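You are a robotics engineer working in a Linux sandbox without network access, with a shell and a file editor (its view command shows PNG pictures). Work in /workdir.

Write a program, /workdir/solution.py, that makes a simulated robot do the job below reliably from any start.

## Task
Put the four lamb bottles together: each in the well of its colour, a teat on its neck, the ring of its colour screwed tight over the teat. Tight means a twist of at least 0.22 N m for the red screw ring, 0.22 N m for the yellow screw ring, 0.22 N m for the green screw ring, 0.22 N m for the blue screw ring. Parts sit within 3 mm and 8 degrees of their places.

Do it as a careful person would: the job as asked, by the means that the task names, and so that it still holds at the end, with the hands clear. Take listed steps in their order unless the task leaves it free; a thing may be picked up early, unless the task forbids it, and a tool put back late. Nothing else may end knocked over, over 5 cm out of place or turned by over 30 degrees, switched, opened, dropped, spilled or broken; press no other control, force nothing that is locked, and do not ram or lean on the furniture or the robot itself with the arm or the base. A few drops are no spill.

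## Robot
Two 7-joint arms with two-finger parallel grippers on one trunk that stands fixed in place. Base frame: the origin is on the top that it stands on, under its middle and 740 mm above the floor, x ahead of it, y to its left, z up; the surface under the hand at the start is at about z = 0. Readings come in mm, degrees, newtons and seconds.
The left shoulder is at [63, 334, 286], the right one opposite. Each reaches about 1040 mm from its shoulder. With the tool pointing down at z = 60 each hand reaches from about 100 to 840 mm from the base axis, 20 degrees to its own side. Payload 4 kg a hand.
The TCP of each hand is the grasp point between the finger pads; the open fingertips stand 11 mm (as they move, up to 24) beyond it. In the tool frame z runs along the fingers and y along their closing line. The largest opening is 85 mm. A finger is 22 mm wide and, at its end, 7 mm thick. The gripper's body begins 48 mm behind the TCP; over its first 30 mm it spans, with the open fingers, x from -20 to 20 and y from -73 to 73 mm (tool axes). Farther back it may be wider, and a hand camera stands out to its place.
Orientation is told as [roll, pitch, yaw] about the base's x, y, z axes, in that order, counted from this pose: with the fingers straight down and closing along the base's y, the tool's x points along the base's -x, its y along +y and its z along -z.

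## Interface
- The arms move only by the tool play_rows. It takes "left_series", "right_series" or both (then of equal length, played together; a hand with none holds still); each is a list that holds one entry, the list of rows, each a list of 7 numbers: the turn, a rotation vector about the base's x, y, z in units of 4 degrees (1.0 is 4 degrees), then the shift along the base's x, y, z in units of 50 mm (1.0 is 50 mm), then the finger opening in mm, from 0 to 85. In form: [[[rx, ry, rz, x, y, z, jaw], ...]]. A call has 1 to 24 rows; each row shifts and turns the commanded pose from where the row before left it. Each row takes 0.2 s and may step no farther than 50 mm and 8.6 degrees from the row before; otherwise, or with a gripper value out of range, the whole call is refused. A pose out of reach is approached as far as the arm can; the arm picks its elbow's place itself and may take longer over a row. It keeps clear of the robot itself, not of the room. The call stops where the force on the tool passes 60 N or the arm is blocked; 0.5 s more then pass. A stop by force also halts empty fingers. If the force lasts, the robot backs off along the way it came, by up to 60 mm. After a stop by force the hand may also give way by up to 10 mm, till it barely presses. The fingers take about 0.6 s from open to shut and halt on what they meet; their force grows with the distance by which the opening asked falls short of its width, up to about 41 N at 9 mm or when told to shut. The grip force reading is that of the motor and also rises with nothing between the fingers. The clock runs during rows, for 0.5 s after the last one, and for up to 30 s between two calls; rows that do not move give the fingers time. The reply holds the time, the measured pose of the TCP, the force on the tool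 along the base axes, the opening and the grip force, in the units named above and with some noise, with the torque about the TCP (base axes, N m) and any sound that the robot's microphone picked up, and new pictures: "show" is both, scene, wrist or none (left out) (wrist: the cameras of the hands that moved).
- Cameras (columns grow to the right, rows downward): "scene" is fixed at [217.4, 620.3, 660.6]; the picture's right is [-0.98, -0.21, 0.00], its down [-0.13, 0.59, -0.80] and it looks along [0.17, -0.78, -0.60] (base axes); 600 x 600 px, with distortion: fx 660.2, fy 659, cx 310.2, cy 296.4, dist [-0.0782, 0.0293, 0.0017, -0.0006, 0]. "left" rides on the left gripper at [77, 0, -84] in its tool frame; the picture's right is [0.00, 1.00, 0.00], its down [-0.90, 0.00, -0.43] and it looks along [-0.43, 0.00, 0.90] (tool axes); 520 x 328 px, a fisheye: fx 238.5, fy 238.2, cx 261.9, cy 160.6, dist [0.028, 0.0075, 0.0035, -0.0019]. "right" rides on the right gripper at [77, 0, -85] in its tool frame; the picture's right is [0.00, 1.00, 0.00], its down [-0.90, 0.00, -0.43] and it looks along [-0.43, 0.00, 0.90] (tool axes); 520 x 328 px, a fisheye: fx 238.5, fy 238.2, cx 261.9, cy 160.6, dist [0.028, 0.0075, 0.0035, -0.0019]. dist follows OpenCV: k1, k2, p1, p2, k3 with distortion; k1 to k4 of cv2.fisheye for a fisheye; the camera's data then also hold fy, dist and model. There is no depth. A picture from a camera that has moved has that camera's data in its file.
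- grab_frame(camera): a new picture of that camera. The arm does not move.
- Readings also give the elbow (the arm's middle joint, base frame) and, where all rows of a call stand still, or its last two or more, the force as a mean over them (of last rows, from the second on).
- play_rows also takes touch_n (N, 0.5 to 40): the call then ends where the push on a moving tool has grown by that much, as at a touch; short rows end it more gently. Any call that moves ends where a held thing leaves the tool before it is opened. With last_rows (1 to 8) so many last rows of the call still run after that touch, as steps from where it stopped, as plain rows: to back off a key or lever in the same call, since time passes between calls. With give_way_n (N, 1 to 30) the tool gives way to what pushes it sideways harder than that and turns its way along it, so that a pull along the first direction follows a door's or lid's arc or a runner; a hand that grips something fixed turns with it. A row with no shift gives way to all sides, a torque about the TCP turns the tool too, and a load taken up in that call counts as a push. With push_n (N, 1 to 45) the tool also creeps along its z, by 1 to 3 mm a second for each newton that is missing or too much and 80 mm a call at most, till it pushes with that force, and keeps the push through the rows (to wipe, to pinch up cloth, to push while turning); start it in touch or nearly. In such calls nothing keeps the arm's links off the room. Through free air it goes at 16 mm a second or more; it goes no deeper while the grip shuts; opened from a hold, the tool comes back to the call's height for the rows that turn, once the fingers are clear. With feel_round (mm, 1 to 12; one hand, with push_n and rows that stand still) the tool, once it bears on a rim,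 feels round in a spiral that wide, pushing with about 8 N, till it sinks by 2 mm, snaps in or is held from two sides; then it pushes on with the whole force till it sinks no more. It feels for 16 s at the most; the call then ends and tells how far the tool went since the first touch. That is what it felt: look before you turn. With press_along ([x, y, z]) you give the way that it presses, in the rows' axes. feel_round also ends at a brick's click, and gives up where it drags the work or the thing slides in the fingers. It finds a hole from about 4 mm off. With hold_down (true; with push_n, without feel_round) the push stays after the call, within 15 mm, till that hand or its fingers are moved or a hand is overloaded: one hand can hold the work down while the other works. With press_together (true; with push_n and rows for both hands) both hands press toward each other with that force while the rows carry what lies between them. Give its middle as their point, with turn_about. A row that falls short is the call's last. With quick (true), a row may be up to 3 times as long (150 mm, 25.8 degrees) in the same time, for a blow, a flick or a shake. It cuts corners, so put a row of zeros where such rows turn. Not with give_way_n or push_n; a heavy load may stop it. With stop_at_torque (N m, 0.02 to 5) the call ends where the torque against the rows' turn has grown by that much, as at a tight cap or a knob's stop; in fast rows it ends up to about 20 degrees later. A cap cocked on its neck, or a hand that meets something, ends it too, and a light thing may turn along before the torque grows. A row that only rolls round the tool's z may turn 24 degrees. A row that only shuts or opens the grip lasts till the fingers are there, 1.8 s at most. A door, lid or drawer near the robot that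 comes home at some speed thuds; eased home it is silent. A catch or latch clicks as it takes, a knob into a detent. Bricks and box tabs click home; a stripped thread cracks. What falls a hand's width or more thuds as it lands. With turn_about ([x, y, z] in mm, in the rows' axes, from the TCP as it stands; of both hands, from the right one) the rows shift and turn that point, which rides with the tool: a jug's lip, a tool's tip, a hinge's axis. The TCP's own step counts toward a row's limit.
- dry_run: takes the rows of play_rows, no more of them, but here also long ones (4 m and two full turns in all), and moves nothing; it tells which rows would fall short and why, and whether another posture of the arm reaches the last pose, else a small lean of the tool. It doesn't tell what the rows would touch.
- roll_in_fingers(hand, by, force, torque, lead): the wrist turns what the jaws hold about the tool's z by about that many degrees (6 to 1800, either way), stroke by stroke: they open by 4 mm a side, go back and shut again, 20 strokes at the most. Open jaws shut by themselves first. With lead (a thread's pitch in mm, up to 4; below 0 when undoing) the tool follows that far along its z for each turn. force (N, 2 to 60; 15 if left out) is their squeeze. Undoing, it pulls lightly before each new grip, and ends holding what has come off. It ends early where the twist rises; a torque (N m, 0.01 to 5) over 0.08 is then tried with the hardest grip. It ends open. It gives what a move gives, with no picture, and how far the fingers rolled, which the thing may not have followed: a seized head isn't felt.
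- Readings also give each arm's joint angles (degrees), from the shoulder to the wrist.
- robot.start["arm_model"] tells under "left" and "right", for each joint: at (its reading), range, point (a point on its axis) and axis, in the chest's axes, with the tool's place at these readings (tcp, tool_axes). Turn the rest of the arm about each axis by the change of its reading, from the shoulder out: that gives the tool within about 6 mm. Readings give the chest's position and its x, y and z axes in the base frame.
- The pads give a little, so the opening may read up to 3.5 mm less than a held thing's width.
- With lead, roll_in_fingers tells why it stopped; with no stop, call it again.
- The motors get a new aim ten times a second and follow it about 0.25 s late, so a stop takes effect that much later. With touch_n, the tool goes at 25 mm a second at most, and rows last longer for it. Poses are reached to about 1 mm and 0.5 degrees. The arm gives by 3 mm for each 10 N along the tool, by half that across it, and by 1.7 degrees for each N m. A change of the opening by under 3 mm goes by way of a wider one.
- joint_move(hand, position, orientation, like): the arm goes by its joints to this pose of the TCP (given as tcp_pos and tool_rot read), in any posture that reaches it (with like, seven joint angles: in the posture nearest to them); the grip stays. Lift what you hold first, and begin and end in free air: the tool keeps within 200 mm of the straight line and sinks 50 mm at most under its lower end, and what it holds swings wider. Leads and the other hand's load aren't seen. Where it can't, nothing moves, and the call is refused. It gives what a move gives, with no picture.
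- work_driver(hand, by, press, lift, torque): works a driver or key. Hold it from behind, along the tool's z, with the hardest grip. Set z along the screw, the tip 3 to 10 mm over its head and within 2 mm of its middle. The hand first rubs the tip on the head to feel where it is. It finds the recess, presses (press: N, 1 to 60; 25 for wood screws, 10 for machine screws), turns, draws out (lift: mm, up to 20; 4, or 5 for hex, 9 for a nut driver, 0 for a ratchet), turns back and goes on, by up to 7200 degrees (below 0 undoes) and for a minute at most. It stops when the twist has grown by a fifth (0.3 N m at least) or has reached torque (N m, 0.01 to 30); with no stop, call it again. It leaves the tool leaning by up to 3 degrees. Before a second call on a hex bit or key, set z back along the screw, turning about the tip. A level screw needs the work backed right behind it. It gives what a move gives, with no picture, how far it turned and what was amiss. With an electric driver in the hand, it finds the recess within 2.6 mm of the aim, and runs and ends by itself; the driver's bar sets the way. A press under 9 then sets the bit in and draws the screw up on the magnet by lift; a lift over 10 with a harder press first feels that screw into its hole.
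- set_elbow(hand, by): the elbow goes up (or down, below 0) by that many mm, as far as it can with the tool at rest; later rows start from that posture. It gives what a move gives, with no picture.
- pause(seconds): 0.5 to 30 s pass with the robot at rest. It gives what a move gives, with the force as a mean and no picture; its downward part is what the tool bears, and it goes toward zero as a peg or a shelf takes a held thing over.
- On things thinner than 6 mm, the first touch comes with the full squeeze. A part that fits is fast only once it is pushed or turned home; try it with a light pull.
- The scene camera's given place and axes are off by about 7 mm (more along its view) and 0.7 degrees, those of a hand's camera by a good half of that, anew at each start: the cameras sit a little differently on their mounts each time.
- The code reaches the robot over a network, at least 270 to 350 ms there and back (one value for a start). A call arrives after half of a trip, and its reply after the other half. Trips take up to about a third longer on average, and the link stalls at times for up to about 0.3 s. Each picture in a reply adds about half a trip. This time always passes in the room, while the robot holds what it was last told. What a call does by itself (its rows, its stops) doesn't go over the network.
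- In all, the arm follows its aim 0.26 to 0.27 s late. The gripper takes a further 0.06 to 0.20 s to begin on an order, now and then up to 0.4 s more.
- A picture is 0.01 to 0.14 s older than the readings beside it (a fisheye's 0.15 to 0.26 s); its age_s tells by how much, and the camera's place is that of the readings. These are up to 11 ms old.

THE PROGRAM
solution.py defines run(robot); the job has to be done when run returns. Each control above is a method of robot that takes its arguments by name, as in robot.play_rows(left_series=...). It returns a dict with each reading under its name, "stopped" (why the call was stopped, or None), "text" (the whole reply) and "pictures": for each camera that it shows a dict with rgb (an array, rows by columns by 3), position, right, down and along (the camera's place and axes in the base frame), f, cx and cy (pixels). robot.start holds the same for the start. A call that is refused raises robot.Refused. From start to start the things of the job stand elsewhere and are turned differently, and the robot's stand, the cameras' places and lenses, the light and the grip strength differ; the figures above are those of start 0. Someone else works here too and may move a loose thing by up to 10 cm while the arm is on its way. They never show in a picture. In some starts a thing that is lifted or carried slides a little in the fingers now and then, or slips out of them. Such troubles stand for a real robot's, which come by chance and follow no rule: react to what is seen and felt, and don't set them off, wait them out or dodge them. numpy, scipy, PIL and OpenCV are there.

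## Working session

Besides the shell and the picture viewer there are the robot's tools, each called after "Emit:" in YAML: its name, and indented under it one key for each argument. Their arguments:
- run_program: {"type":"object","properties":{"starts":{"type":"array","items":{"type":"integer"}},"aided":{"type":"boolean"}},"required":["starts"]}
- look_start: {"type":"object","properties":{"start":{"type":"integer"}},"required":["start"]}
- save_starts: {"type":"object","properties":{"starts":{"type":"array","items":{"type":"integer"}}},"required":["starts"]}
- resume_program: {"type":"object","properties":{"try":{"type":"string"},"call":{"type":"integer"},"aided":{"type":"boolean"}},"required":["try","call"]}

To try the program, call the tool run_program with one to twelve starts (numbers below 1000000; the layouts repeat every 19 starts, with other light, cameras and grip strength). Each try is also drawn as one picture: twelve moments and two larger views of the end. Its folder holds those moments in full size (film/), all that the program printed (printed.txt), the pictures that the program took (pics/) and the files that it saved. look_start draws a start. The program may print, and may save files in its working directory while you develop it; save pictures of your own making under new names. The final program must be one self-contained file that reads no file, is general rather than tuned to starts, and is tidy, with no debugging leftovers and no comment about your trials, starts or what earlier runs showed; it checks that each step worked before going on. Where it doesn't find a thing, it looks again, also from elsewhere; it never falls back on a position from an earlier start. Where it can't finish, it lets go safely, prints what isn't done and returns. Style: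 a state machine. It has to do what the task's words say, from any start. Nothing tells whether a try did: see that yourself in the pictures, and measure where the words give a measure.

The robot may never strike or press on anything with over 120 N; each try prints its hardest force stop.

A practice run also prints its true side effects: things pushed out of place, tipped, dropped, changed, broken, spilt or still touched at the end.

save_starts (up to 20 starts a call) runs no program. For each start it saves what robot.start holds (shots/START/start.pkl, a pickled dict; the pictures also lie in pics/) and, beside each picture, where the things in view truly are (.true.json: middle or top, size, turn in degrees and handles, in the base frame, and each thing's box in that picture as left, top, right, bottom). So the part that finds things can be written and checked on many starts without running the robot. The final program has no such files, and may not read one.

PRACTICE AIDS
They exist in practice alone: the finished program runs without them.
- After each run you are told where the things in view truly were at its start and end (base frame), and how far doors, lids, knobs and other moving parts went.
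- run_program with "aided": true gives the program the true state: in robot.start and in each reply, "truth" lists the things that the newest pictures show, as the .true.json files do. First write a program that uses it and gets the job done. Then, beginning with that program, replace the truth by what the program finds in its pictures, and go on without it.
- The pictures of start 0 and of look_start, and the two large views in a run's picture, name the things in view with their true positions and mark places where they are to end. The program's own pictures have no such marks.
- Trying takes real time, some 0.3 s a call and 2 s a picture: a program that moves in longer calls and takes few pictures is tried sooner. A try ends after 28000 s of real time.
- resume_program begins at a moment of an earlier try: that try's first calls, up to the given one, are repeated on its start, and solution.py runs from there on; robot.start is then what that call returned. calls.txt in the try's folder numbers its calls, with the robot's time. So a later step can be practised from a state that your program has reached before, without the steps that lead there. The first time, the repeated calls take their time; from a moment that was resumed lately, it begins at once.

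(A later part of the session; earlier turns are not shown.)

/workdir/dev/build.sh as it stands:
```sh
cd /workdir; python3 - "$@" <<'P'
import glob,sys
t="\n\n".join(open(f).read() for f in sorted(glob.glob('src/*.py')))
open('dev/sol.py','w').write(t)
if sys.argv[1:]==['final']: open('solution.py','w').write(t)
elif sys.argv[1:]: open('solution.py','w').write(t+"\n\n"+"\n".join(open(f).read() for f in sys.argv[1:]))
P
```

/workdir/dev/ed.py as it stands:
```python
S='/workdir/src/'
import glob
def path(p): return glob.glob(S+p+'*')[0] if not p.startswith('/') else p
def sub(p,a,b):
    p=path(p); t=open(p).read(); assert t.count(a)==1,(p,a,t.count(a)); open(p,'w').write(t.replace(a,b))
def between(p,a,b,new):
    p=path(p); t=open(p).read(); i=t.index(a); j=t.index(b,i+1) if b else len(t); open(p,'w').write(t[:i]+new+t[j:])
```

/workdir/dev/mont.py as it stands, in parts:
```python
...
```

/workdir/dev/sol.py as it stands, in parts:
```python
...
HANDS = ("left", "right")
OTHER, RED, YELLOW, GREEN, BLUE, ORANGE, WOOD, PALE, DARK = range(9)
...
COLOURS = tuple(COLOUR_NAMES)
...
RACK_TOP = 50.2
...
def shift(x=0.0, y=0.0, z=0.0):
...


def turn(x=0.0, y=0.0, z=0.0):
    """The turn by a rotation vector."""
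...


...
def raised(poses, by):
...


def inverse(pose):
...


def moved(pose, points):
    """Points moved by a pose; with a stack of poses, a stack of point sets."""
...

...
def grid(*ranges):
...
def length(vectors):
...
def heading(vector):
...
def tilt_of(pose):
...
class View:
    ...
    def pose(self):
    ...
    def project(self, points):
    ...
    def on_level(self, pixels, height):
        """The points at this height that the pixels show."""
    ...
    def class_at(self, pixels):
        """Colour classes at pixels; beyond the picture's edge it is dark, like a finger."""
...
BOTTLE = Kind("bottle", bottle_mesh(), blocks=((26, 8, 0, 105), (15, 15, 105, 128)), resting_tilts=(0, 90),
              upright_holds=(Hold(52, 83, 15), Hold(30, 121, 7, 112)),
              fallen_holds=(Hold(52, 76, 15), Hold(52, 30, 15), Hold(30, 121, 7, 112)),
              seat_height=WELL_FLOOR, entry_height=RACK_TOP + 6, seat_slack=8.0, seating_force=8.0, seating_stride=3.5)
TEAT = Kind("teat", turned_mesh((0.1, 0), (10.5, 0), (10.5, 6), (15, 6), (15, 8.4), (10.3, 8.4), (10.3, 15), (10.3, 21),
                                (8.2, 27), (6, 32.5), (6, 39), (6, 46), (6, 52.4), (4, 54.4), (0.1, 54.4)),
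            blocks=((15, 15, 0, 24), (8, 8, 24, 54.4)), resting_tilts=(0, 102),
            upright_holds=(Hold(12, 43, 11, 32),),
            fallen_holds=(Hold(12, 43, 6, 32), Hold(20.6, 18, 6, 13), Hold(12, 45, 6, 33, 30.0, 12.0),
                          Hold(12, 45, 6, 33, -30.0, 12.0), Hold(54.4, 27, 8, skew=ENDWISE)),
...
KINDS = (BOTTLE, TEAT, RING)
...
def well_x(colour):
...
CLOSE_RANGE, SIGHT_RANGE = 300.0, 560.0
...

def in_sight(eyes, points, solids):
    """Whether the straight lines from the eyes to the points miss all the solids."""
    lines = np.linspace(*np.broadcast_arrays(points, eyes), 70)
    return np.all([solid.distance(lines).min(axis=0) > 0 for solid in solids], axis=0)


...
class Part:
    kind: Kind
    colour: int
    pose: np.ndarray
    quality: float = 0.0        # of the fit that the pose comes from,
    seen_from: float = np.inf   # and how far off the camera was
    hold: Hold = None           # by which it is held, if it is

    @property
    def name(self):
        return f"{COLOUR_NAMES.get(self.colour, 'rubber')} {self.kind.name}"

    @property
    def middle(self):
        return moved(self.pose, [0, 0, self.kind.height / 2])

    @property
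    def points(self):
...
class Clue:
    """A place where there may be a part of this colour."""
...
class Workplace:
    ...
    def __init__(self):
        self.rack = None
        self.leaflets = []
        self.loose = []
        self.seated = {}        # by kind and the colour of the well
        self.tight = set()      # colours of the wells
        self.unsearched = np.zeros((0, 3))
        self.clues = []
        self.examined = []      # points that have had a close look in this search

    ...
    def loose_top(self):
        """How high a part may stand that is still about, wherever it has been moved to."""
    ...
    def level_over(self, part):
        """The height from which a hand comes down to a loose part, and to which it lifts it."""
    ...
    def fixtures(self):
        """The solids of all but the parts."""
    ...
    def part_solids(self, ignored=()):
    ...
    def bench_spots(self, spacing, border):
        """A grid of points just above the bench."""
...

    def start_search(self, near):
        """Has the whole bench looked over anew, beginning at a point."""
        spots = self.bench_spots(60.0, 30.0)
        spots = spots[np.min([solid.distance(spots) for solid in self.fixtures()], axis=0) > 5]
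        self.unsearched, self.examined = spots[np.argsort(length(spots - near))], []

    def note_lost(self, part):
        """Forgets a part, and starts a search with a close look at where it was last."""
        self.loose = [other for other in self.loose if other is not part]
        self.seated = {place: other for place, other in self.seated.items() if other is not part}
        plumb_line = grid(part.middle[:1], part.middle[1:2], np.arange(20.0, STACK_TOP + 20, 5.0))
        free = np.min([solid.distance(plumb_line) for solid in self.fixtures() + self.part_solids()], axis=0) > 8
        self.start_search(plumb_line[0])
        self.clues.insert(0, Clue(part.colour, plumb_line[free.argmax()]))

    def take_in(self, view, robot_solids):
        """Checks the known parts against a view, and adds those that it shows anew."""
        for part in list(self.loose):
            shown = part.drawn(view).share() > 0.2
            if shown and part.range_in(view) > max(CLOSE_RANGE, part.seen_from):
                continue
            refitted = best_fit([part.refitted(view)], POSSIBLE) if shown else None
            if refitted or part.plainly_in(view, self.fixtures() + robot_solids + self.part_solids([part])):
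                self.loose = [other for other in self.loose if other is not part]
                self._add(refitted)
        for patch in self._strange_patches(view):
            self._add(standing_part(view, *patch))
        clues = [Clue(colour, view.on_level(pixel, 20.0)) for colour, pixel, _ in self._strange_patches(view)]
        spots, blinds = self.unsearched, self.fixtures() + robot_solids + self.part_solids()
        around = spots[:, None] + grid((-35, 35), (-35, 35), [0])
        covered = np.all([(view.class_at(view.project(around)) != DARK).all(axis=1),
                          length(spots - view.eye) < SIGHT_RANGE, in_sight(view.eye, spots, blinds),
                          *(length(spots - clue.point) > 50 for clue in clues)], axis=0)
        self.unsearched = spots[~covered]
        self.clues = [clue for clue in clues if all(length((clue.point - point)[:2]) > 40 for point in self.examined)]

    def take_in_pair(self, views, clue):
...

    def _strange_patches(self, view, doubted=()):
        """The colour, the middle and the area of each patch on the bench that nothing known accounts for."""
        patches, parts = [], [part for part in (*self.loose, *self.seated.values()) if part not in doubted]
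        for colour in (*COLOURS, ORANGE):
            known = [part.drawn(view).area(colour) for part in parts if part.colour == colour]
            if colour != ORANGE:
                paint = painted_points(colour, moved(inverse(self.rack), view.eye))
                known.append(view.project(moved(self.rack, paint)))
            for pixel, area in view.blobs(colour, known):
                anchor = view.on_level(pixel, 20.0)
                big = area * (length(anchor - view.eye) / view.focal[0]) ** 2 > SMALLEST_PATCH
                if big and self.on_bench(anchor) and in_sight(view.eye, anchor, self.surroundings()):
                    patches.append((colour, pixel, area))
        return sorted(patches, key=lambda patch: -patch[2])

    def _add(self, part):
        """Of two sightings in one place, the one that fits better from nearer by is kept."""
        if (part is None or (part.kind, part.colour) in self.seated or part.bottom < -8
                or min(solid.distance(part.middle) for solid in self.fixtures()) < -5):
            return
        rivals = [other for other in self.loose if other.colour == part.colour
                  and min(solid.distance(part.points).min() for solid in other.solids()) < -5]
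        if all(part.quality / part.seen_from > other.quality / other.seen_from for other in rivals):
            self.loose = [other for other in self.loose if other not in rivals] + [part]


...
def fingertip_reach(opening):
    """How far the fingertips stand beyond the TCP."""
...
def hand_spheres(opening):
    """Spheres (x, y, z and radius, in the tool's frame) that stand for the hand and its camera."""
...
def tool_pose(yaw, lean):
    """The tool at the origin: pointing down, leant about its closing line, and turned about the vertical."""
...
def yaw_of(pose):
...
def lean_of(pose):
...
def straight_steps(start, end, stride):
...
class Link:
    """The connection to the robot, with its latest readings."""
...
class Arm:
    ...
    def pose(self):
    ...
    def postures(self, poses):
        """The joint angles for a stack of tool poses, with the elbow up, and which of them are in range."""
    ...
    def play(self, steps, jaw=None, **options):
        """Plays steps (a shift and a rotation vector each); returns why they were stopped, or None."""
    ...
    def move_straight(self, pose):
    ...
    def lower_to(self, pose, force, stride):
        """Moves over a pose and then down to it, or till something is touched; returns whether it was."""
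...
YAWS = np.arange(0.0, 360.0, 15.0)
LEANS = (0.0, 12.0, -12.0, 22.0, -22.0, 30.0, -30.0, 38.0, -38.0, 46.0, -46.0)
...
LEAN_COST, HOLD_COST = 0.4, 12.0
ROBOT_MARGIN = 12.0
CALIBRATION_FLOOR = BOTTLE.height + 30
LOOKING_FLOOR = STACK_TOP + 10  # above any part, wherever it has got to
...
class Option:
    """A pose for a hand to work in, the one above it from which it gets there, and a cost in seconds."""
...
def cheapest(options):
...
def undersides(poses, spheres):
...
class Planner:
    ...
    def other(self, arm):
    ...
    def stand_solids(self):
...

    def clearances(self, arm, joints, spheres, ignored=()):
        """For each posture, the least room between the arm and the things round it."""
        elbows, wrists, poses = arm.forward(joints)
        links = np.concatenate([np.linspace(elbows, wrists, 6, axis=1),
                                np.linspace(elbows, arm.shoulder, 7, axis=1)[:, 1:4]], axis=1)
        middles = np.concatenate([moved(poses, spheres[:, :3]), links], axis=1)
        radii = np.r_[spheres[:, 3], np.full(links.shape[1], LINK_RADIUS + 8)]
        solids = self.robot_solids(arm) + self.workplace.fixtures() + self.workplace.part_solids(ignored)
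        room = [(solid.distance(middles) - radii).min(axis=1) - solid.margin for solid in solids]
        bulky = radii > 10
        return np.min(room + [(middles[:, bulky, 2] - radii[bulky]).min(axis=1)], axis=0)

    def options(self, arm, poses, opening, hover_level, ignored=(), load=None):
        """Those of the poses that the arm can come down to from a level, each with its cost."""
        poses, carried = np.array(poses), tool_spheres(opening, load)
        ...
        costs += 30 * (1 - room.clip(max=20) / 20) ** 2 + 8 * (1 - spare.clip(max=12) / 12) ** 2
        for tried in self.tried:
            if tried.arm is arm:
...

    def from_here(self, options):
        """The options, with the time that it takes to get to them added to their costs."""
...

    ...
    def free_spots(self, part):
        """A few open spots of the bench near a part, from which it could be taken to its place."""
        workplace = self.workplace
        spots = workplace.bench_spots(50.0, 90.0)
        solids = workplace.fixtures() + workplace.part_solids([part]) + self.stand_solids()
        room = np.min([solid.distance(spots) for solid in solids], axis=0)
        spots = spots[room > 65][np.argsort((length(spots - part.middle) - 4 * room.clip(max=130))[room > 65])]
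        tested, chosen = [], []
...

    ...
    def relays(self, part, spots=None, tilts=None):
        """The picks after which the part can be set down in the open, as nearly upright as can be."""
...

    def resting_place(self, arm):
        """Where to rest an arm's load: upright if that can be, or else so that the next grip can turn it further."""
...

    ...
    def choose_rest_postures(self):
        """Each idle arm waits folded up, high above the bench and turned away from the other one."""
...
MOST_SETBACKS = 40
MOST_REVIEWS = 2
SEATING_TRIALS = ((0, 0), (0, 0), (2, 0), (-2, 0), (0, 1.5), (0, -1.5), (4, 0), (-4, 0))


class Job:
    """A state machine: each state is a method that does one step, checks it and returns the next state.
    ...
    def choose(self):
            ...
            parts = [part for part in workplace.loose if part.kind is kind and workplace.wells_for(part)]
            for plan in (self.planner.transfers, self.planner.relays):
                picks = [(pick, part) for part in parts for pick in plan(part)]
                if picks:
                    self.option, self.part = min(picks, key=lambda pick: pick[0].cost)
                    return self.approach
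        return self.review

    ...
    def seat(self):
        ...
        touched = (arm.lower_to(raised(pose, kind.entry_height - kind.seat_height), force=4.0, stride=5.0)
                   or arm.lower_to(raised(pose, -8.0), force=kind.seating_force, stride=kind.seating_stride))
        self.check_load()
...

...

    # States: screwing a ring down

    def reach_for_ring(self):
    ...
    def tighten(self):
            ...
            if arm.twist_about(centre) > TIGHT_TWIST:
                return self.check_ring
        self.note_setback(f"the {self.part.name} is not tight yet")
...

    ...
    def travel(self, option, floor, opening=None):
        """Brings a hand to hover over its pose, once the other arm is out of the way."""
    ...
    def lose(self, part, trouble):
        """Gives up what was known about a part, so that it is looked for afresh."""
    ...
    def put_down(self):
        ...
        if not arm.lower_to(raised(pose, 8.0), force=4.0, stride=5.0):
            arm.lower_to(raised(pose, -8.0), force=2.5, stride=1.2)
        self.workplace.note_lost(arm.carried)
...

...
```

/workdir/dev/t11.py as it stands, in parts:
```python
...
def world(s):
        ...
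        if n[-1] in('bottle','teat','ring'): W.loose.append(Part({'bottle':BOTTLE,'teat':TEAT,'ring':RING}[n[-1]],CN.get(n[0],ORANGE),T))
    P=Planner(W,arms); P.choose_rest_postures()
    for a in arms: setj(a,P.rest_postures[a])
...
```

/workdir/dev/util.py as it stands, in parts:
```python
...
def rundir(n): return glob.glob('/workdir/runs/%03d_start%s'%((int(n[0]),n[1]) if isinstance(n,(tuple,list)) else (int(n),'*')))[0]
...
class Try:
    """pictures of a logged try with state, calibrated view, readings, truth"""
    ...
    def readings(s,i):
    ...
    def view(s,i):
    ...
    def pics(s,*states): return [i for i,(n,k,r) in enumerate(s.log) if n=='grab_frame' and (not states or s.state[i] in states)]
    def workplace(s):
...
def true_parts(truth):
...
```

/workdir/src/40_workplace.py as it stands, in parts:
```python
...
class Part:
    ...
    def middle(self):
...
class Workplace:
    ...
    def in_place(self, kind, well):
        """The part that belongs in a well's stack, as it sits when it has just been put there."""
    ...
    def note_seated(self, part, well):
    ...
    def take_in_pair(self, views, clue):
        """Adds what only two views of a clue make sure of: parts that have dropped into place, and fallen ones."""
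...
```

```bash
cd /workdir && python3 - <<'E'
import sys; sys.path.insert(0,'dev')
from ed import *
sub('70','MOST_REVIEWS = 2\n','MOST_REVIEWS = 2\nFEELING_DEPTH = 16.0            # how far below the height expected a hand goes on to feel for a touch\n')
sub('70','''                   or arm.lower_to(raised(pose, -8.0), force=kind.seating_force, stride=kind.seating_stride))''','''                   or arm.lower_to(raised(pose, -FEELING_DEPTH), kind.seating_force, kind.seating_stride))''')
sub('70','arm.lower_to(raised(pose, -8.0), force=2.5','arm.lower_to(raised(pose, -FEELING_DEPTH), force=2.5')
sub('40','''        rivals = [other for other in self.loose if other.colour == part.colour
                  and min(solid.distance(part.points).min() for solid in other.solids()) < -5]''','''        rivals = [other for other in self.loose if other.colour == part.colour
                  and room_at(np.vstack([part.points, part.middle]), other.solids()).min() < -5]''')
sub('40','''def in_sight(eyes''','''def room_at(points, solids):
    """How far each point is from the nearest of the solids."""
    return np.min([solid.distance(points) for solid in solids], axis=0)


def in_sight(eyes''')
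sub('40','''    lines = np.linspace(*np.broadcast_arrays(points, eyes), 70)
    return np.all([solid.distance(lines).min(axis=0) > 0 for solid in solids], axis=0)''','''    return room_at(np.linspace(*np.broadcast_arrays(points, eyes), 70), solids).min(axis=0) > 0''')
sub('40','spots = spots[np.min([solid.distance(spots) for solid in self.fixtures()], axis=0) > 5]','spots = spots[room_at(spots, self.fixtures()) > 5]')
sub('40','free = np.min([solid.distance(plumb_line) for solid in self.fixtures() + self.part_solids()], axis=0) > 8','free = room_at(plumb_line, self.fixtures() + self.part_solids()) > 8')
sub('40','''        if (part is None or (part.kind, part.colour) in self.seated or part.bottom < -8
                or min(solid.distance(part.middle) for solid in self.fixtures()) < -5):''','''        if (part is None or (part.kind, part.colour) in self.seated or part.bottom < -8
                or room_at(part.middle, self.fixtures()) < -5):''')
sub('60','''    hold: Hold = None

    @property
    def eye''','''    hold: Hold = None           # for a pick
    way: np.ndarray = None      # for a push

    @property
    def eye''')
between('60','        for tried in self.tried:','    def from_here','''        tries = np.zeros(len(poses))
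        for tried in self.tried:
            alike = np.einsum("nij,ij->n", poses[:, :3, :3], tried.pose[:3, :3]) > 2.8
            tries += alike & (length(poses[:, :3, 3] - tried.pose[:3, 3]) < 40) & (tried.arm is arm)
        return [Option(arm, poses[index], raised(poses[index], rise[index]), high[index], costs[index] + 40 * tries[index])
                for index in np.flatnonzero((room > 0) & (tries < MOST_TRIES))]

''')
sub('60','ROBOT_MARGIN = 12.0\n','MOST_TRIES = 3                  # of one pose\nROBOT_MARGIN = 12.0\nPUSH_LENGTH = 80.0\n')
sub('60','''        room = np.min([solid.distance(spots) for solid in solids], axis=0)
''','''        room = room_at(spots, self.obstacles(part))
''')
sub('60','''        workplace = self.workplace
        spots = workplace.bench_spots(50.0, 90.0)
        solids = workplace.fixtures() + workplace.part_solids([part]) + self.stand_solids()
''','''        spots = self.workplace.bare_spots()
''')
sub('60','''    def clearances(self''','''    def obstacles(self, part):
        """All that stands on the bench besides a part."""
        return self.stand_solids() + self.workplace.fixtures() + self.workplace.part_solids([part])

    def clearances(self''')
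sub('60','''    def resting_place(self''','''    def pushes(self, part):
        """The poses from which shut fingers can push a part to where there is more room to grip it."""
        if part.bottom > RACK_TOP + 5:
            return []
        spheres, options = hand_spheres(0.0), []
        tools = np.array([tool_pose(*angles) @ shift(z=-fingertip_reach(0.0)) for angles in grid(YAWS, LEANS)])
        tools = raised(tools, max(part.bottom, 0) + 3 - undersides(tools, spheres))
        for arm, yaw in itertools.product(self.workers, YAWS[::2]):
            ahead = (self.workplace.rack @ turn(z=yaw))[:3, 0]
            room = [room_at(part.points + distance * ahead, self.obstacles(part)).min()
                    for distance in np.linspace(0, PUSH_LENGTH, 5)]
            if min(room) < min(room[0], 0) - 2:
                continue
            behind = part.middle + ahead * (((part.points - part.middle) @ ahead).min() - 17)
            starts = self.options(arm, shift(*behind[:2]) @ tools, 0.0, self.workplace.level_over(part))
            for start in sorted(self.from_here(starts), key=lambda start: start.cost)[:10]:
                joints, fit = arm.postures(np.linspace(start.pose, shift(*PUSH_LENGTH * ahead) @ start.pose, 5))
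                if fit.all() and self.clearances(arm, joints, spheres, [part]).min() > 0:
                    options.append(replace(start, way=PUSH_LENGTH * ahead, cost=start.cost - min(room[-1], 80.0)))
                    break
        return options

    def resting_place(self''')
sub('70','''            for plan in (self.planner.transfers, self.planner.relays):
                picks = [(pick, part) for part in parts for pick in plan(part)]
                if picks:
                    self.option, self.part = min(picks, key=lambda pick: pick[0].cost)
                    return self.approach
''','''            for plan, state in ((self.planner.transfers, self.approach), (self.planner.relays, self.approach),
                                (self.planner.pushes, self.push_clear)):
                choices = [(option, part) for part in parts for option in plan(part)]
                if choices:
                    self.option, self.part = min(choices, key=lambda choice: choice[0].cost)
                    return state
''')
sub('70','''    # States: screwing a ring down
''','''    def push_clear(self):
        """Pushes a part that the fingers cannot get round away from what is in their way."""
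        arm, part = self.option.arm, self.part
        self.travel(self.option, self.workplace.loose_top() + 10, 0.0)
        if not arm.lower_to(self.option.pose, force=4.0, stride=5.0):
            arm.play(straight_steps(arm.pose, shift(*self.option.way) @ self.option.pose, 5.0), touch_n=6.0)
            part.pose = shift(*(arm.pose - self.option.pose)[:2, 3]) @ part.pose
            arm.move_straight(shift(*-0.15 * self.option.way) @ arm.pose)
        self.lose(part, "had no room for the fingers")

    # States: screwing a ring down
''')
E
python3 - <<'E'
import sys; sys.path.insert(0,'dev')
from util import *
print(open('dev/util.py').read())
E
```

```text
import sys,pickle,json,glob,time; sys.path.insert(0,'/workdir/dev')
from sol import *
from scipy.optimize import least_squares
from mont import mont
np.set_printoptions(precision=2,suppress=True,linewidth=200)
PAL=np.array([[90,60,90],[0,0,255],[0,255,255],[0,200,0],[255,60,0],[0,128,255],[70,100,120],[230,230,230],[0,0,0]],np.uint8)
def bgr(v): return np.ascontiguousarray(v.rgb.clip(0,255).astype(np.uint8)[...,::-1])
def loadpics(run):
    log=pickle.load(open(f'runs/{run}/log.pkl','rb')); out=[]; last=None
    for n,k,r in log:
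        if 'left_tcp_pos' in r: last=r
        for c,p in r['pictures'].items():
            p=dict(p); p['cam']=c; p['read']=last; p['truth']=r.get('truth'); out.append(p)
    return out
def shot(s):
    d=pickle.load(open(f'shots/{s}/start.pkl','rb')); th={}
    for c in ['scene','left','right']:
        for t in json.load(open(f'shots/{s}/pics/000_{c}.true.json'))['things']: th[(t['name'],tuple(t['centre']))]=t
    return d,list(th.values())
def overlay(v,kind,colour,pose,size=300,text=''):
    d=Drawing(v,kind,colour,pose); pts,found,e,n,off=d.matched_outline(2.5); px=e-off[:,None]*n
    c=(d.pixels.min(0)+d.pixels.max(0))/2; w=np.ptp(d.pixels,axis=0).max()/2+10; s=size/(2*w)
    M=np.array([[s,0,-s*(c[0]-w)],[0,s,-s*(c[1]-w)]]); im=cv2.warpAffine(bgr(v),M,(size,size),flags=cv2.INTER_CUBIC)
    im=((im/255.)**.75*255).astype(np.uint8)
    for a,b,f in zip(px,e,found):
        A=tuple(np.rint((a-c+w)*s).astype(int).tolist());B=tuple(np.rint((b-c+w)*s).astype(int).tolist())
        if f: cv2.line(im,A,B,(255,0,255),1)
        cv2.circle(im,A,1,(255,255,0) if f else (0,0,0),-1)
    cv2.putText(im,text,(2,12),0,.42,(255,255,255),1)
    return im
def rundir(n): return glob.glob('/workdir/runs/%03d_start%s'%((int(n[0]),n[1]) if isinstance(n,(tuple,list)) else (int(n),'*')))[0]
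def loadlog(n):
    log=pickle.load(open(rundir(n)+'/log.pkl','rb'))
    for _,_,r in log:
        if isinstance(r,dict):
            for p in r['pictures'].values():
                if isinstance(p['rgb'],bytes): p['rgb']=cv2.imdecode(np.frombuffer(p['rgb'],np.uint8),1)
    return log
class End(Exception): pass
class Replay:
    class Refused(Exception): pass
    def __init__(s,n,upto=None): s.log=loadlog(n); s.start=s.log[0][2]; s.i=0; s.upto=upto or len(s.log)-1
    def __getattr__(s,name):
        def f(**k):
            if s.i>=s.upto or s.log[s.i+1][0]!=name: raise End((s.i,name))
            s.i+=1; r=s.log[s.i][2]
            if isinstance(r,str): raise s.Refused(r)
            return r
        return f
def replay(n,upto=None):
    j=Job(Replay(n,upto))
    try: j.run()
    except End as e: print('replay ended',e)
    return j
import re,ast
CN={v:k for k,v in COLOUR_NAMES.items()}; KN={k.name:k for k in KINDS}
def tool_of(r,h):
    T=shift(*r[h+'_tcp_pos']); T[:3,:3]=Rotation.from_euler('xyz',r[h+'_tool_rot'],degrees=True).as_matrix(); return T@turn(y=180)
class Try:
    """pictures of a logged try with state, calibrated view, readings, truth"""
    def __init__(s,run,start):
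        s.log=loadlog((run,start)); s.lines=open(rundir((run,start))+'/trace.txt').read().splitlines(); s.state={}; st=None
        s.cams={h:Camera(h) for h in ('left','right','scene')}; s.leaflets=[]
        for l in s.lines:
            if l.startswith('STATE'): st=l.split()[1]
            m=re.match(r'   (\d+) ',l)
            if m: s.state[int(m[1])]=st
            if l.startswith('  rack'):
                v=list(map(float,re.findall(r'-?\d+\.?\d*(?:e-?\d+)?',l))); s.rack=flat_pose(*v[:3]); s.cams['left'].error=np.array(v[3:9]); s.cams['right'].error=np.array(v[9:15])
                s.leaflets=[flat_pose(*v[i:i+3]) for i in range(15,len(v),3)]
    def readings(s,i):
        while not(isinstance(s.log[i][2],dict) and 'left_tcp_pos' in s.log[i][2]): i-=1
        return s.log[i][2]
    def view(s,i):
        (c,p),=s.log[i][2]['pictures'].items(); v=View(p,s.cams[c]); v.hand=c; v.truth=s.log[i][2].get('truth',[])
        if c!='scene': v.tool=tool_of(s.readings(i),c); v.opening=s.readings(i)[c+'_opening']
        return v
    def pics(s,*states): return [i for i,(n,k,r) in enumerate(s.log) if n=='grab_frame' and (not states or s.state[i] in states)]
    def workplace(s):
        W=Workplace(); W.rack=s.rack; W.leaflets=s.leaflets; return W
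def true_parts(truth):
    out=[]
    for t in truth:
        n=t['name'].split()
        if n[-1] in KN:
            k=KN[n[-1]]; p=Part(k,CN.get(n[0],ORANGE),shift(*t['centre'])@turn(z=t['yaw'])@turn(y=t.get('tilt',0))@shift(z=-k.height/2)); p.t=t; out.append(p)
    return out
S11=[1,2,3,5,6,7,9,10,11,12,13,17]
```

```bash
cd /workdir && python3 - <<'E'
import sys; sys.path.insert(0,'dev')
from ed import *
sub('40','''        self.unsearched = np.zeros((0, 3))
''','''        self.seen_bare = False  # for the points round each spot of the bench
        self.unsearched = np.zeros((0, 3))
''')
sub('40','''    def start_search(self, near):''','''    def bare_spots(self):
        """The spots round which the views have shown nothing but wood."""
        return self.bench_spots(50.0, 90.0)[self.seen_bare.mean(axis=1) > 0.95]

    def start_search(self, near):''')
sub('40','''        clues = [Clue(colour, view.on_level(pixel, 20.0)) for colour, pixel, _ in self._strange_patches(view)]
        spots, blinds = self.unsearched, self.fixtures() + robot_solids + self.part_solids()
        around = spots[:, None] + grid((-35, 35), (-35, 35), [0])
        covered = np.all([(view.class_at(view.project(around)) != DARK).all(axis=1),
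                          length(spots - view.eye) < SIGHT_RANGE, in_sight(view.eye, spots, blinds),
                          *(length(spots - clue.point) > 50 for clue in clues)], axis=0)
        self.unsearched = spots[~covered]
        self.clues = [clue for clue in clues if all(length((clue.point - point)[:2]) > 40 for point in self.examined)]
''','''        clues = [Clue(colour, view.on_level(pixel, 20.0)) for colour, pixel, _ in self._strange_patches(view)]
        self.clues = [clue for clue in clues if all(length((clue.point - point)[:2]) > 40 for point in self.examined)]
        self._note_coverage(view, self.fixtures() + robot_solids + self.part_solids(), clues)
''')
sub('40','''    def _strange_patches(self''','''    def _note_coverage(self, view, blinds, clues):
        def colours_round(spots, offsets):
            return view.class_at(view.project(spots[:, None] + grid(offsets, offsets, [0])))

        spots = self.unsearched
        covered = np.all([(colours_round(spots, (-35, 35)) != DARK).all(axis=1),
                          length(spots - view.eye) < SIGHT_RANGE, in_sight(view.eye, spots, blinds),
                          *(length(spots - clue.point) > 50 for clue in clues)], axis=0)
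        self.unsearched = spots[~covered]
        self.seen_bare |= colours_round(self.bench_spots(50.0, 90.0), np.linspace(-75, 75, 7)) == WOOD

    def _strange_patches(self''')
E
sh dev/build.sh; cat > dev/t21.py <<'E'
from util import *
for s in map(int,sys.argv[2:]):
    T=Try(int(sys.argv[1]),s); W=T.workplace(); S=W.bench_spots(50.,90.); n=0
    tray=[t['centre'] for i in T.pics() for t in T.log[i][2].get('truth',[]) if 'tray' in t['name']][:1]
    for i in T.pics()[1:10]: W._note_coverage(T.view(i),W.fixtures(),[])
    m=W.seen_bare.mean(1).reshape(-1,13)
    print(s,'tray in rack frame',[moved(inverse(W.rack),t).round() for t in tray])
    for row in m.T[::-1]: print('  ',''.join('#' if v>.95 else '+' if v>.85 else '.' for v in row))
E
python3 dev/t21.py 14 31 26 22 | paste - - - - - - - - - - - - - - | sed 's/\t/\n/g' | pr -3 -t -w150
```

```text
31 tray in rack frame [array([-515.,  106.,   15. 26 tray in rack frame [array([-514.,	107.,	15. 22 tray in rack frame [array([-515.,  108.,	  15.
   .####+...........+#######			     .#####...........+#######			       .###...........+#########
   .####+...........########			     .#####+..........+#######			       .###+...........#########
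   +####+..........+########			     +#++++++........+########			       +####+.........+#########
   ...++.+.........+########			     ...+++++......++#########			       ..+##++........+#########
   ...+++#++++++++++++######			     ......++#################			       ...###+++###+++#++++#####
   ...+++#++++++###+++#####+			     ...+..++#################			       ...###+++######+++++#####
   ...+..+#########+++####+.			     ..+#++++#################			       ..+++++++######++++######
   .++++++###############+..			     .++#+++##################			       ++++++#########+++#######
   ###++++#+++###########...			     ##########+#++++++#######			       ###+++++++###############
   ##++...+....##########...			     ##++++++##+++++.+++######			       #+++++...+###+++#########
   #+..........##########+..			     +.....++++++++....+######			       ...+##....###+...+#######
   ............######+++##+.			     ......++...+++.....+#####			       ....##....+##+.....+..+##
   .............+.........+.			     .........................			       ....+......++............
```

```bash
cd /workdir && sed -i 's/mean(axis=1) > 0.95\]/mean(axis=1) > 0.9]/' src/40_workplace.py && sh dev/build.sh && sed -i 's/    P=Planner(W,arms); P.choose/    W.seen_bare=np.ones((len(W.bench_spots(50.,90.)),1),bool); P=Planner(W,arms); P.choose/' dev/t11.py && cat > dev/t22.py <<'E'
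from t11 import *
def case(run,s,layout,colour,lo,seated):
    T=Try(run,s); W,P,arms=world(layout); W.loose=[]
    for k,ws in seated:
        for w in ws: W.note_seated(W.in_place(k,w),w)
    ex=[i for i in T.pics('examine') if i>=lo][:2]; vs=[T.view(i) for i in ex]
    W.take_in_pair(vs,Clue(colour,np.zeros(3)))
    for p in [p for p in W.loose if p.colour==colour and p.tipped]:
        t=time.time(); r=P.relays(p); t1=time.time(); o=P.pushes(p); b=cheapest(o)
        print(s,p.name,p.middle.round(),'tilt',round(tilt_of(p.pose)),'axis',round(heading(p.pose[:,2])),'relays',len(r),'pushes',len(o),b and (b.arm.hand,b.pose[:3,3].round(),round(lean_of(b.pose)),round(yaw_of(b.pose)),b.way.round(),round(b.cost)),'cpu %.1f %.1f'%(t1-t,time.time()-t1))
case(14,28,9,ORANGE,284,[(BOTTLE,COLOURS),(TEAT,COLOURS[1:])])
case(14,22,3,BLUE,100,[(BOTTLE,COLOURS[:3])])
case(14,29,10,ORANGE,228,[(BOTTLE,COLOURS)])
E
python3 dev/t22.py; grep -n -A8 'STATE examine' runs/014_start22/trace.txt | grep grab | head -8 | cut -c1-40;  grep -n -A8 'STATE examine' runs/014_start29/trace.txt | grep grab | cut -c1-40 | sed -n 8,14p
```

```text
28 rubber teat [ 199. -120.   11.] tilt 102 axis 82 relays 0 pushes 2 ('left', array([194., -75.,  28.]), -12, 0, array([ -0., -80.,   0.]), 39) cpu 2.4 0.6
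22 blue bottle [ 30. -73.  26.] tilt 90 axis 26 relays 0 pushes 2 ('right', array([-68., -80.,  27.]), -38, 30, array([80.,  0.,  0.]), 6) cpu 1.6 0.6
29 rubber teat [ 471. -250.   25.] tilt 38 axis 1 relays 0 pushes 0 None cpu 2.2 0.4
128-   78 grab_frame right rt 2.4 
130-   80 grab_frame right rt 2.7 
159-   96 grab_frame right rt 1.4 
161-   98 grab_frame right rt 1.3 
166-   100 grab_frame right rt 1.5 
169-   103 grab_frame right rt 1.4 
191-   114 grab_frame right rt 1.5 
193-   116 grab_frame right rt 1.7 
291-   188 grab_frame left rt 1.7 
347-   220 grab_frame left rt 1.7 
349-   222 grab_frame left rt 1.3 
358-   226 grab_frame left rt 1.1 
363-   231 grab_frame right rt 1.2 
661-   436 grab_frame right rt 1.5 
663-   438 grab_frame right rt 1.3 
```

```bash
cd /workdir && python3 - <<'E'
import sys; sys.path.insert(0,'dev')
from ed import *
between('60','        for arm, yaw in itertools.product(self.workers, YAWS[::2]):','            for start in sorted','''        for arm, yaw, aside in itertools.product(self.workers, YAWS[::2], (0.0, 14.0, -14.0)):
            ahead, left = (self.workplace.rack @ turn(z=yaw))[:3, :2].T
            room = room_at(np.linspace(part.points, part.points + PUSH_LENGTH * ahead, 5), self.obstacles(part))
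            if room.min() < min(room[0].min(), 0) - 2:
                continue
            behind = part.middle + aside * left + (((part.points - part.middle) @ ahead).min() - 17) * ahead
            starts = self.options(arm, shift(*behind[:2]) @ tools, 0.0, self.workplace.level_over(part))
''')
sub('60','''                    options.append(replace(start, way=PUSH_LENGTH * ahead, cost=start.cost - min(room[-1], 80.0)))
''','''                    start.cost += abs(aside) - min(room[-1].min(), PUSH_LENGTH)
                    options.append(replace(start, way=PUSH_LENGTH * ahead))
''')
E
sh dev/build.sh; python3 dev/t22.py
```

```text
28 rubber teat [ 199. -120.   11.] tilt 102 axis 82 relays 0 pushes 5 ('left', array([194., -75.,  28.]), -12, 0, array([ -0., -80.,   0.]), 39) cpu 2.4 1.4
22 blue bottle [ 30. -73.  26.] tilt 90 axis 26 relays 0 pushes 5 ('right', array([-68., -80.,  27.]), -38, 30, array([80.,  0.,  0.]), 6) cpu 1.5 1.4
29 rubber teat [ 471. -250.   25.] tilt 38 axis 1 relays 0 pushes 2 ('left', array([ 442., -219.,   27.]), 38, -180, array([  0., -80.,   0.]), 62) cpu 2.2 1.2
```

```bash
cd /workdir && cat > dev/mkresume.py <<'E'
# usage: mkresume.py RUN START CALL -> tmp/resume.py (hook that restores calibration and what is seated, then goes on at recover)
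from util import *
run,s,call=map(int,sys.argv[1:4]); T=Try(run,s); seated=[]; tight=[]; n=0; st=None
for l in T.lines:
    m=re.match(r'   (\d+) ',l)
    if m: n=int(m[1])
    if n>call: break
    if l.startswith('STATE'): st=l.split()[1]
    if l.startswith('  seated '):
        xy=list(map(float,re.findall(r'-?\d+\.?\d*',l)[:2])); w=min(COLOURS,key=lambda w:length(moved(T.rack,[well_x(w),0,0])[:2]-xy)); seated.append((l.split()[2],w))
        if st=='check_ring': tight.append(w)
seated=sorted({(k.name,w) for name,w in seated for k in KINDS[:KINDS.index(KN[name])+1]})
open('tmp/resume.py','w').write(f'''
MOST_SETBACKS=12
_link_init=Link.__init__
def _li(self,robot):
    _link_init(self,robot); self.readings.setdefault('arm_model',{T.log[0][2]['arm_model']!r}); self.call('pause',seconds=0.5)
Link.__init__=_li
def _resume(self):
    W=self.workplace; W.rack=np.array({T.rack.tolist()}); W.leaflets=list(np.array({[l.tolist() for l in T.leaflets]}))
    for a,e in zip(self.arms,{[T.cams[h].error.tolist() for h in HANDS]}): a.camera.error=np.array(e); a.camera.calibrated=True
    for k,w in {seated}: W.note_seated(W.in_place([x for x in KINDS if x.name==k][0],w),w)
    W.tight=set({tight}); self.planner.choose_rest_postures(); self.fallback=self.choose; W.start_search(W.rack[:3,3])
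    self.arm=min(self.arms,key=lambda a:a.pose[2,3]); return self.recover
Job.raise_hands=_resume
''')
print(seated,tight)
E
tail -22 runs/014_start28/trace.txt | cut -c1-100 | grep -v loose; tail -12 runs/014_start22/trace.txt | cut -c1-100;  tail -12 runs/014_start29/trace.txt | cut -c1-100; tail -3 runs/014_start28/calls.txt | cut -c1-150
```

```text
   472 joint l  t 1039.8 rt 2.2 [ 183.6 -131.1  229.5] [  -0.2    0.1 -150.2] [-1.1 -0.3 -0.1] Mz 0.
   473 grab_frame left rt 1.1 
   474 joint l  t 1043.7 rt 2.6 [199.8 -32.5 211.6] [  0.2 -30.  -90.1] [0.9 1.  0.6] Mz 0.01 o 84.9
   475 grab_frame left rt 1.2 
  seatedcount 10
STATE choose  
STATE review  
STATE choose  
STATE examine [(5, [264.0, 28.0, 150.0])] 
   476 joint l  t 1051.0 rt 3.8 [237.7   0.8 261.8] [   0.1   -0.2 -134.7] [-0.6 -1.1  0.6] Mz 0.0 o
   477 grab_frame left rt 1.2 
   478 joint l  t 1054.3 rt 2.9 [258.6  50.9 265.8] [ -0.1 -30.1 -74.8] [-0.2  0.1 -0.7] Mz 0.0 o 84
   479 grab_frame left rt 1.3 
  seatedcount 10
STATE choose  
STATE review  
STATE finish  
   480 joint l  t 1060.6 rt 3.6 [317.8 184.8 311.6] [ 13.7 -21.9 -90.2] [0.  0.1 0.7] Mz 0.01 o 84.9
   481 joint l  t 1066.3 rt 3.3 [127.3 581.1 359.8] [   0.     0.1 -104.8] [ 0.  -0.4  0.1] Mz 0.03 
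   350 joint r  t 830.8 rt 2.9 [ 61.6 -68.6 217.8] [ 0.2 15.  14.8] [-0.5 -0.5 -1.6] Mz 0.0 o 84.9 0
   351 grab_frame right rt 1.6 
   352 joint r  t 833.8 rt 1.6 [  22.3 -172.5  278. ] [-10.1   7.3  18.9] [0.5 0.3 0.6] Mz 0.0 o 84.
   353 joint r  t 838.3 rt 2.7 [ -85.6 -132.1  210.9] [ -0.1 -30.1  29.9] [0.5 0.  0.1] Mz -0.03 o 8
   354 grab_frame right rt 1.4 
  loose+ blue bottle [ 30.  -73.   25.9] tilt 89 q 0.87
  seatedcount 9
STATE choose  
STATE review  
STATE finish  
   355 joint r  t 846.2 rt 4.2 [ 150.  -242.5  365.3] [ 12.8 -24.5 -56.8] [-0.1 -0.2  0.9] Mz 0.0 o 
   356 joint r  t 854.5 rt 5.3 [ 127.2 -581.1  359.9] [  0.2   0.  105.2] [ 0.  -0.5  0. ] Mz -0.01 
STATE choose  
STATE examine [(5, [265.0, -173.0, 150.0]), (5, [467.0, -250.0, 20.0])] 
   439 joint r  t 1009.4 rt 3.7 [ 264.5 -210.5  261.9] [  0.    0.1 -90.2] [-0.7  0.4 -0.7] Mz 0.0 o
   440 grab_frame right rt 1.4 
   441 joint r  t 1019.6 rt 7.1 [ 264.6 -165.6  267.9] [ -0.2 -14.9  90.2] [-0.4  0.  -0.8] Mz -0.02
   442 grab_frame right rt 1.2 
  loose+ rubber teat [ 469.9 -249.3   28.4] tilt 40 q 0.64
  seatedcount 10
STATE choose  
STATE review  
STATE finish  
   443 joint r  t 1029.4 rt 6.8 [ 127.1 -581.2  360.4] [ -0.2  -0.1 104.8] [ 0.6 -0.8  0.2] Mz 0.0 o
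479 1054.6 s grab_frame
480 1060.6 s joint_move
481 1066.3 s joint_move
```

```bash
cd /workdir && cat > dev/multi.sh <<'E'
# usage: multi.sh RUN:START:CALL ... -> solution.py that can be resumed at each of these moments
cd /workdir; echo "_HOOKS={}" > tmp/multi.py
for a in "$@"; do python3 dev/mkresume.py $(echo $a | tr : ' ') >/dev/null; python3 - $a <<'P'
import sys; sys.path.insert(0,'dev')
from util import *
r,s,c=map(int,sys.argv[1].split(':')); log=pickle.load(open(rundir((r,s))+'/log.pkl','rb'))
open('tmp/multi.py','a').write('_HOOKS[%r]=%r\n'%(log[c][2]['clock'],open('tmp/resume.py').read()))
P
done
cat >> tmp/multi.py <<'P'
_run=run
def run(robot):
    exec(_HOOKS[min(_HOOKS,key=lambda c:abs(c-robot.start['clock']))],globals()); _run(robot)
P
sh dev/build.sh dev/trace.py tmp/multi.py
E
sh dev/multi.sh 14:28:481 14:22:356 14:29:443
```

```text
(no output)
```

Emit:
resume_program:
  try: "014_start28"
  call: 481
  aided: true

```text
start 28: the program ran to its end; ended at 1234 s after 76 calls; force stops 0; side effects: none; picture: runs/015_start28/film.png
truly, at the start (base frame, mm): red bottle middle [424.0, 147.0, 64.0], turned -7.0 degrees; rubber teat middle [97.0, -469.0, 27.0], turned 176.0 degrees; yellow bottle middle [217.0, 209.0, 64.0], turned -86.0 degrees; rubber teat middle [183.0, -83.0, 27.0], turned -29.0 degrees; green bottle middle [418.0, -3.0, 64.0], turned -155.0 degrees; rubber teat middle [283.0, -349.0, 27.0], turned 123.0 degrees; blue bottle middle [89.0, 59.0, 64.0], turned 108.0 degrees; rubber teat middle [439.0, -358.0, 27.0], turned 69.0 degrees; red screw ring middle [269.0, -431.0, 9.0], turned -86.0 degrees; yellow screw ring middle [105.0, -149.0, 9.0], turned -81.0 degrees; green screw ring middle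 [400.0, -259.0, 9.0], turned -79.0 degrees; blue screw ring middle [408.0, -107.0, 9.0], turned 19.0 degrees; bottle leaflet middle [576.0, -27.0, 133.0], turned -92.0 degrees
truly, at the end (base frame, mm): red bottle middle [265.0, 27.0, 74.0], turned -94.0 degrees; rubber teat middle [264.0, -61.0, 159.0], turned 171.0 degrees; yellow bottle middle [265.0, -61.0, 74.0], turned -94.0 degrees; rubber teat middle [264.0, 27.0, 159.0], turned -48.0 degrees; green bottle middle [265.0, -149.0, 74.0], turned -4.0 degrees; rubber teat middle [266.0, -237.0, 159.0], turned 149.0 degrees; blue bottle middle [265.0, -237.0, 74.0], turned 87.0 degrees; rubber teat middle [425.0, -158.0, 11.0], turned 76.0 degrees; red screw ring middle [265.0, 27.0, 134.0], turned -101.0 degrees; yellow screw ring middle [265.0, -61.0, 134.0], turned -70.0 degrees; green screw ring middle [265.0, -149.0, 135.0], turned -6.0 degrees; blue screw ring middle [265.0, -237.0, 134.0], turned 15.0 degrees; new cartridge middle [265.0, 525.0, 40.0], turned -90.0 degrees; clogged cartridge middle [400.0, 545.0, 40.0], turned -90.0 degrees
All four bottles are put together.
sim 1233 s, real 136 s, calls 77, setbacks 0
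```

Emit:
resume_program:
  try: "014_start22"
  call: 356
  aided: true

```text
start 22: the program ran to its end; ended at 1464 s after 240 calls; force stops 0; side effects: none; picture: runs/016_start22/film.png
truly, at the start (base frame, mm): red bottle middle [235.0, 210.0, 64.0], turned 7.0 degrees; rubber teat middle [408.0, -196.0, 27.0], turned -132.0 degrees; yellow bottle middle [392.0, -46.0, 64.0], turned 177.0 degrees; rubber teat middle [428.0, -309.0, 27.0], turned 33.0 degrees; green bottle middle [384.0, 62.0, 64.0], turned 31.0 degrees; rubber teat middle [129.0, -49.0, 27.0], turned 21.0 degrees; blue bottle middle [131.0, 25.0, 64.0], turned 158.0 degrees; rubber teat middle [174.0, -262.0, 27.0], turned -115.0 degrees; red screw ring middle [415.0, -485.0, 9.0], turned 15.0 degrees; yellow screw ring middle [514.0, -391.0, 9.0], turned -116.0 degrees; green screw ring middle [315.0, -365.0, 9.0], turned -93.0 degrees; blue screw ring middle [329.0, -448.0, 9.0], turned 7.0 degrees; bottle leaflet middle [611.0, -90.0, 133.0], turned -99.0 degrees
truly, at the end (base frame, mm): red bottle middle [265.0, 27.0, 74.0], turned -4.0 degrees; rubber teat middle [266.0, -149.0, 159.0], turned -150.0 degrees; yellow bottle middle [265.0, -61.0, 74.0], turned -94.0 degrees; rubber teat middle [265.0, 27.0, 159.0], turned 60.0 degrees; green bottle middle [265.0, -149.0, 74.0], turned -4.0 degrees; rubber teat middle [34.0, 8.0, 11.0], turned -41.0 degrees; blue bottle middle [266.0, -237.0, 74.0], turned 0.0 degrees; rubber teat middle [265.0, -61.0, 159.0], turned -119.0 degrees; red screw ring middle [265.0, 27.0, 134.0], turned 17.0 degrees; yellow screw ring middle [265.0, -61.0, 134.0], turned -70.0 degrees; green screw ring middle [265.0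, -149.0, 134.0], turned -17.0 degrees; blue screw ring middle [329.0, -448.0, 9.0], turned 7.0 degrees; new cartridge middle [265.0, 525.0, 40.0], turned -90.0 degrees; clogged cartridge middle [400.0, 545.0, 40.0], turned -90.0 degrees
Setback: the blue bottle had no room for the fingers.
Setback: the blue bottle needs another grip.
Not done at the blue well: its teat is not in place, its ring is not in place.
sim 1464 s, real 434 s, calls 241, setbacks 2
```

Emit:
resume_program:
  try: "014_start29"
  call: 443
  aided: true

```text
start 29: the program ran to its end; ended at 1576 s after 221 calls; force stops 0; side effects: none; picture: runs/017_start29/film.png
truly, at the start (base frame, mm): red bottle middle [174.0, -264.0, 64.0], turned 53.0 degrees; rubber teat middle [353.0, -239.0, 27.0], turned -149.0 degrees; yellow bottle middle [112.0, 47.0, 64.0], turned 61.0 degrees; rubber teat middle [154.0, -606.0, 27.0], turned 127.0 degrees; green bottle middle [144.0, -122.0, 64.0], turned -26.0 degrees; rubber teat middle [136.0, -437.0, 27.0], turned 131.0 degrees; blue bottle middle [475.0, 20.0, 64.0], turned 61.0 degrees; rubber teat middle [157.0, -763.0, 27.0], turned 145.0 degrees; red screw ring middle [169.0, -513.0, 9.0], turned 118.0 degrees; yellow screw ring middle [377.0, -507.0, 9.0], turned 69.0 degrees; green screw ring middle [397.0, -398.0, 9.0], turned 112.0 degrees; blue screw ring middle [310.0, -721.0, 9.0], turned 107.0 degrees; bottle leaflet middle [566.0, -250.0, 133.0], turned -86.0 degrees; folded green t-shirt middle [-195.0, -709.0, 31.0], turned -179.0 degrees; scrap tray middle [370.0, 210.0, 15.0], turned -90.0 degrees; folded green t-shirt middle [-192.0, -700.0, 10.0], turned 179.0 degrees
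truly, at the end (base frame, mm): red bottle middle [64.0, -146.0, 64.0], turned 150.0 degrees; rubber teat middle [266.0, -173.0, 37.0], turned -166.0 degrees; yellow bottle middle [265.0, -261.0, 74.0], turned -4.0 degrees; rubber teat middle [265.0, -436.0, 159.0], turned 150.0 degrees; green bottle middle [265.0, -349.0, 74.0], turned 177.0 degrees; rubber teat middle [265.0, -261.0, 159.0], turned 135.0 degrees; blue bottle middle [265.0, -437.0, 74.0], turned -3.0 degrees; rubber teat middle [265.0, -348.0, 159.0], turned 159.0 degrees; red screw ring middle [169.0, -513.0, 9.0], turned 118.0 degrees; yellow screw ring middle [265.0, -261.0, 134.0], turned 86.0 degrees; green screw ring middle [265.0, -349.0, 134.0], turned 109.0 degrees; blue screw ring middle [265.0, -437.0, 134.0], turned 91.0 degrees; new cartridge middle [265.0, 325.0, 40.0], turned -90.0 degrees
Setback: the rubber teat needs another grip.
Setback: the rubber teat needs another grip.
Setback: joint_move was refused: it found no way there; nothing moved.
Setback: the rubber teat needs another grip.
Setback: the rubber teat is not where it was seen.
Setback: the red bottle has left its place.
Setback: the rubber teat needs another grip.
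Setback: the red bottle needs another grip.
Setback: the red bottle needs another grip.
Setback: the red bottle does not go into its place.
Setback: the red bottle needs another grip.
Setback: the red bottle does not go into its place.
Setback: the red bottle needs another grip.
Not done at the red well: its bottle is not in place, its teat is not in place, its ring is not in place.
sim 1576 s, real 643 s, calls 222, setbacks 13
```

```bash
cd /workdir; python3 - <<'E'
import sys; sys.path.insert(0,'dev')
from util import *
for run,s in ((17,29),(15,28)):
    log=pickle.load(open(rundir((run,s))+'/log.pkl','rb')); seen={}
    for n,(name,k,r) in enumerate(log):
        if isinstance(r,dict) and name=='grab_frame':
            for p in true_parts(r.get('truth') or []):
                key=(p.name,tuple(np.round(p.middle/15)))
                if key not in seen and (p.kind is TEAT or p.colour==RED): seen[key]=1; print(run,n,p.name,p.middle.round(),p.t.get('tilt'),end=' | ')
    print()
E
python3 dev/story.py 17 29 | sed 's/ q[0-9]*//g; s/| search //g' | cut -c1-2600
```

```text
17 4 red bottle [  88. -171.   26.] 90 | 17 4 rubber teat [ 364. -254.   11.] 102 | 17 4 rubber teat [ 265. -436.  159.] 0 | 17 4 rubber teat [ 265. -261.  159.] 0 | 17 4 rubber teat [ 265. -348.  159.] 0 | 17 4 red ring [ 169. -513.    9.] 0 | 17 16 rubber teat [ 364. -254.   82.] 102 | 17 18 rubber teat [313.   5.  82.] 102 | 17 25 rubber teat [313.   3.  11.] 102 | 17 39 rubber teat [314.   2. 216.] 102 | 17 41 rubber teat [463. 105.  97.] 1 | 17 48 rubber teat [464. 104.  27.] 0 | 17 62 rubber teat [463. 105.  98.] 1 | 17 64 rubber teat [ 265. -173.  230.] 1 | 17 73 rubber teat [ 266. -172.   37.] 0 | 17 91 red bottle [  88. -170.  169.] 90 | 17 93 red bottle [214.   5. 170.] 91 | 17 101 red bottle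 [212.   6.  26.] 90 | 17 115 red bottle [114. -96. 207.] 0 | 17 123 red bottle [114. -97.  64.] 0 | 17 135 red bottle [ 265. -172.  218.] 0 | 17 141 red bottle [ 267. -173.  219.] 0 | 17 144 rubber teat [ 266. -173.   37.] 0 | 17 147 red bottle [ 266. -171.  217.] 0 | 17 161 red bottle [ 264. -168.  267.] 0 | 17 163 red bottle [  65. -145.  208.] 0 | 17 171 red bottle [  65. -145.   64.] 0 | 17 197 red bottle [ 263. -176.  213.] 0 | 17 211 red bottle [ 264. -176.  261.] 0 | 17 213 red bottle [  65. -146.  202.] 0 | 
15 4 red bottle [264.  26.  74.] 0 | 15 4 rubber teat [264. -61. 159.] 0 | 15 4 rubber teat [123. -43.  27.] 0 | 15 4 rubber teat [ 266. -237.  159.] 0 | 15 4 rubber teat [ 425. -158.   11.] 102 | 15 4 red ring [ 269. -431.    9.] 0 | 15 12 rubber teat [123. -44.  98.] 1 | 15 14 rubber teat [264.  27. 230.] 0 | 15 19 rubber teat [264.  26. 159.] 0 | 15 32 red ring [ 269. -432.   75.] 0 | 15 35 red ring [265.  27. 211.] 0 | 15 40 red ring [264.  27. 144.] 0 | 15 74 red ring [265.  27. 134.] 0 | 
search | TRUE<red bottle [88, -171, 26] t90> | TRUE<rubber teat [364, -254, 11] t102> | loose+ red ring [169 -513 8] t0 | examine [(5, [354, -256, 20] | loose+ teat [363 -253 11] t102; red ring [68 -191 20] t89 | approach teat [363 -253 11] t102 (12, 22, 0) | grip | TRUE<rubber teat [363, -255, 11] t102> | set_down | TRUE<rubber teat [364, -254, 82] t102> | TRUE<rubber teat [313, 5, 82] t102> | examine [(5, [313, 6, 20] | TRUE<rubber teat [313, 3, 11] t102> | loose+ teat [313 2 11] t102; teat [313 2 11] t102 | approach teat [313 2 11] t102 (12, 22, -38) | loose- red ring [68 -191 20] t89 | grip | set_down | TRUE<rubber teat [314, 3, 80] t102> | REFUSED joint_move it found no way there; nothing moved [558, -23, 483] [-67, 65, 79] | 35:SETBACK joint_move was refused: it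 found no way there; nothing moved | set_down | TRUE<rubber teat [314, 2, 216] t102> | approach teat [313 2 11] t102 (12, 22, -38) | 48:SETBACK the teat is not where it was seen | loose- teat [313 2 11] t102 | examine [(5, [314, 3, 20] | loose+ teat [461 103 27] t0 | approach teat [461 103 27] t0 (12, 22, 0) | grip | seat | 64:SETBACK the red bottle has left its place | set_down | examine [(1, [265, -173, 60] | examine [(1, [81, -171, 20] | loose+ red bottle [88 -171 26] t89 | approach red bottle [88 -171 26] t89 (52, 22, 0) | grip | set_down | TRUE<red bottle [88, -170, 169] t90> | TRUE<red bottle [214, 5, 170] t91> | examine [(1, [212, 6, 20] | TRUE<red bottle [212, 6, 26] t90> | loose+ red bottle [211 6 26] t90 | approach red bottle [211 6 26] t90 (52, 22, -46) | grip | set_down | TRUE<red bottle [211, 6, 172] t90> | examine [(1, [114, -97, 20] | loose+ red bottle [113 -96 64] t0 | approach red bottle [113 -96 64] t0 (52, 22, 0) | grip | seat | seat | seat | seat | seat | seat | seat | seat | seat | 158:SETBACK the red bottle does not go into its place | set_down | examine [(1, [64, -146, 20] | loose+ red bottle [63 -145 64] t0 | approach red bottle [63 -145 64] t0 (52, 22, 22) | grip | seat | seat | seat | seat | seat | seat | seat | seat | seat | 208:SETBACK the red bottle does not go into its place | set_down | give_up | finish
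```

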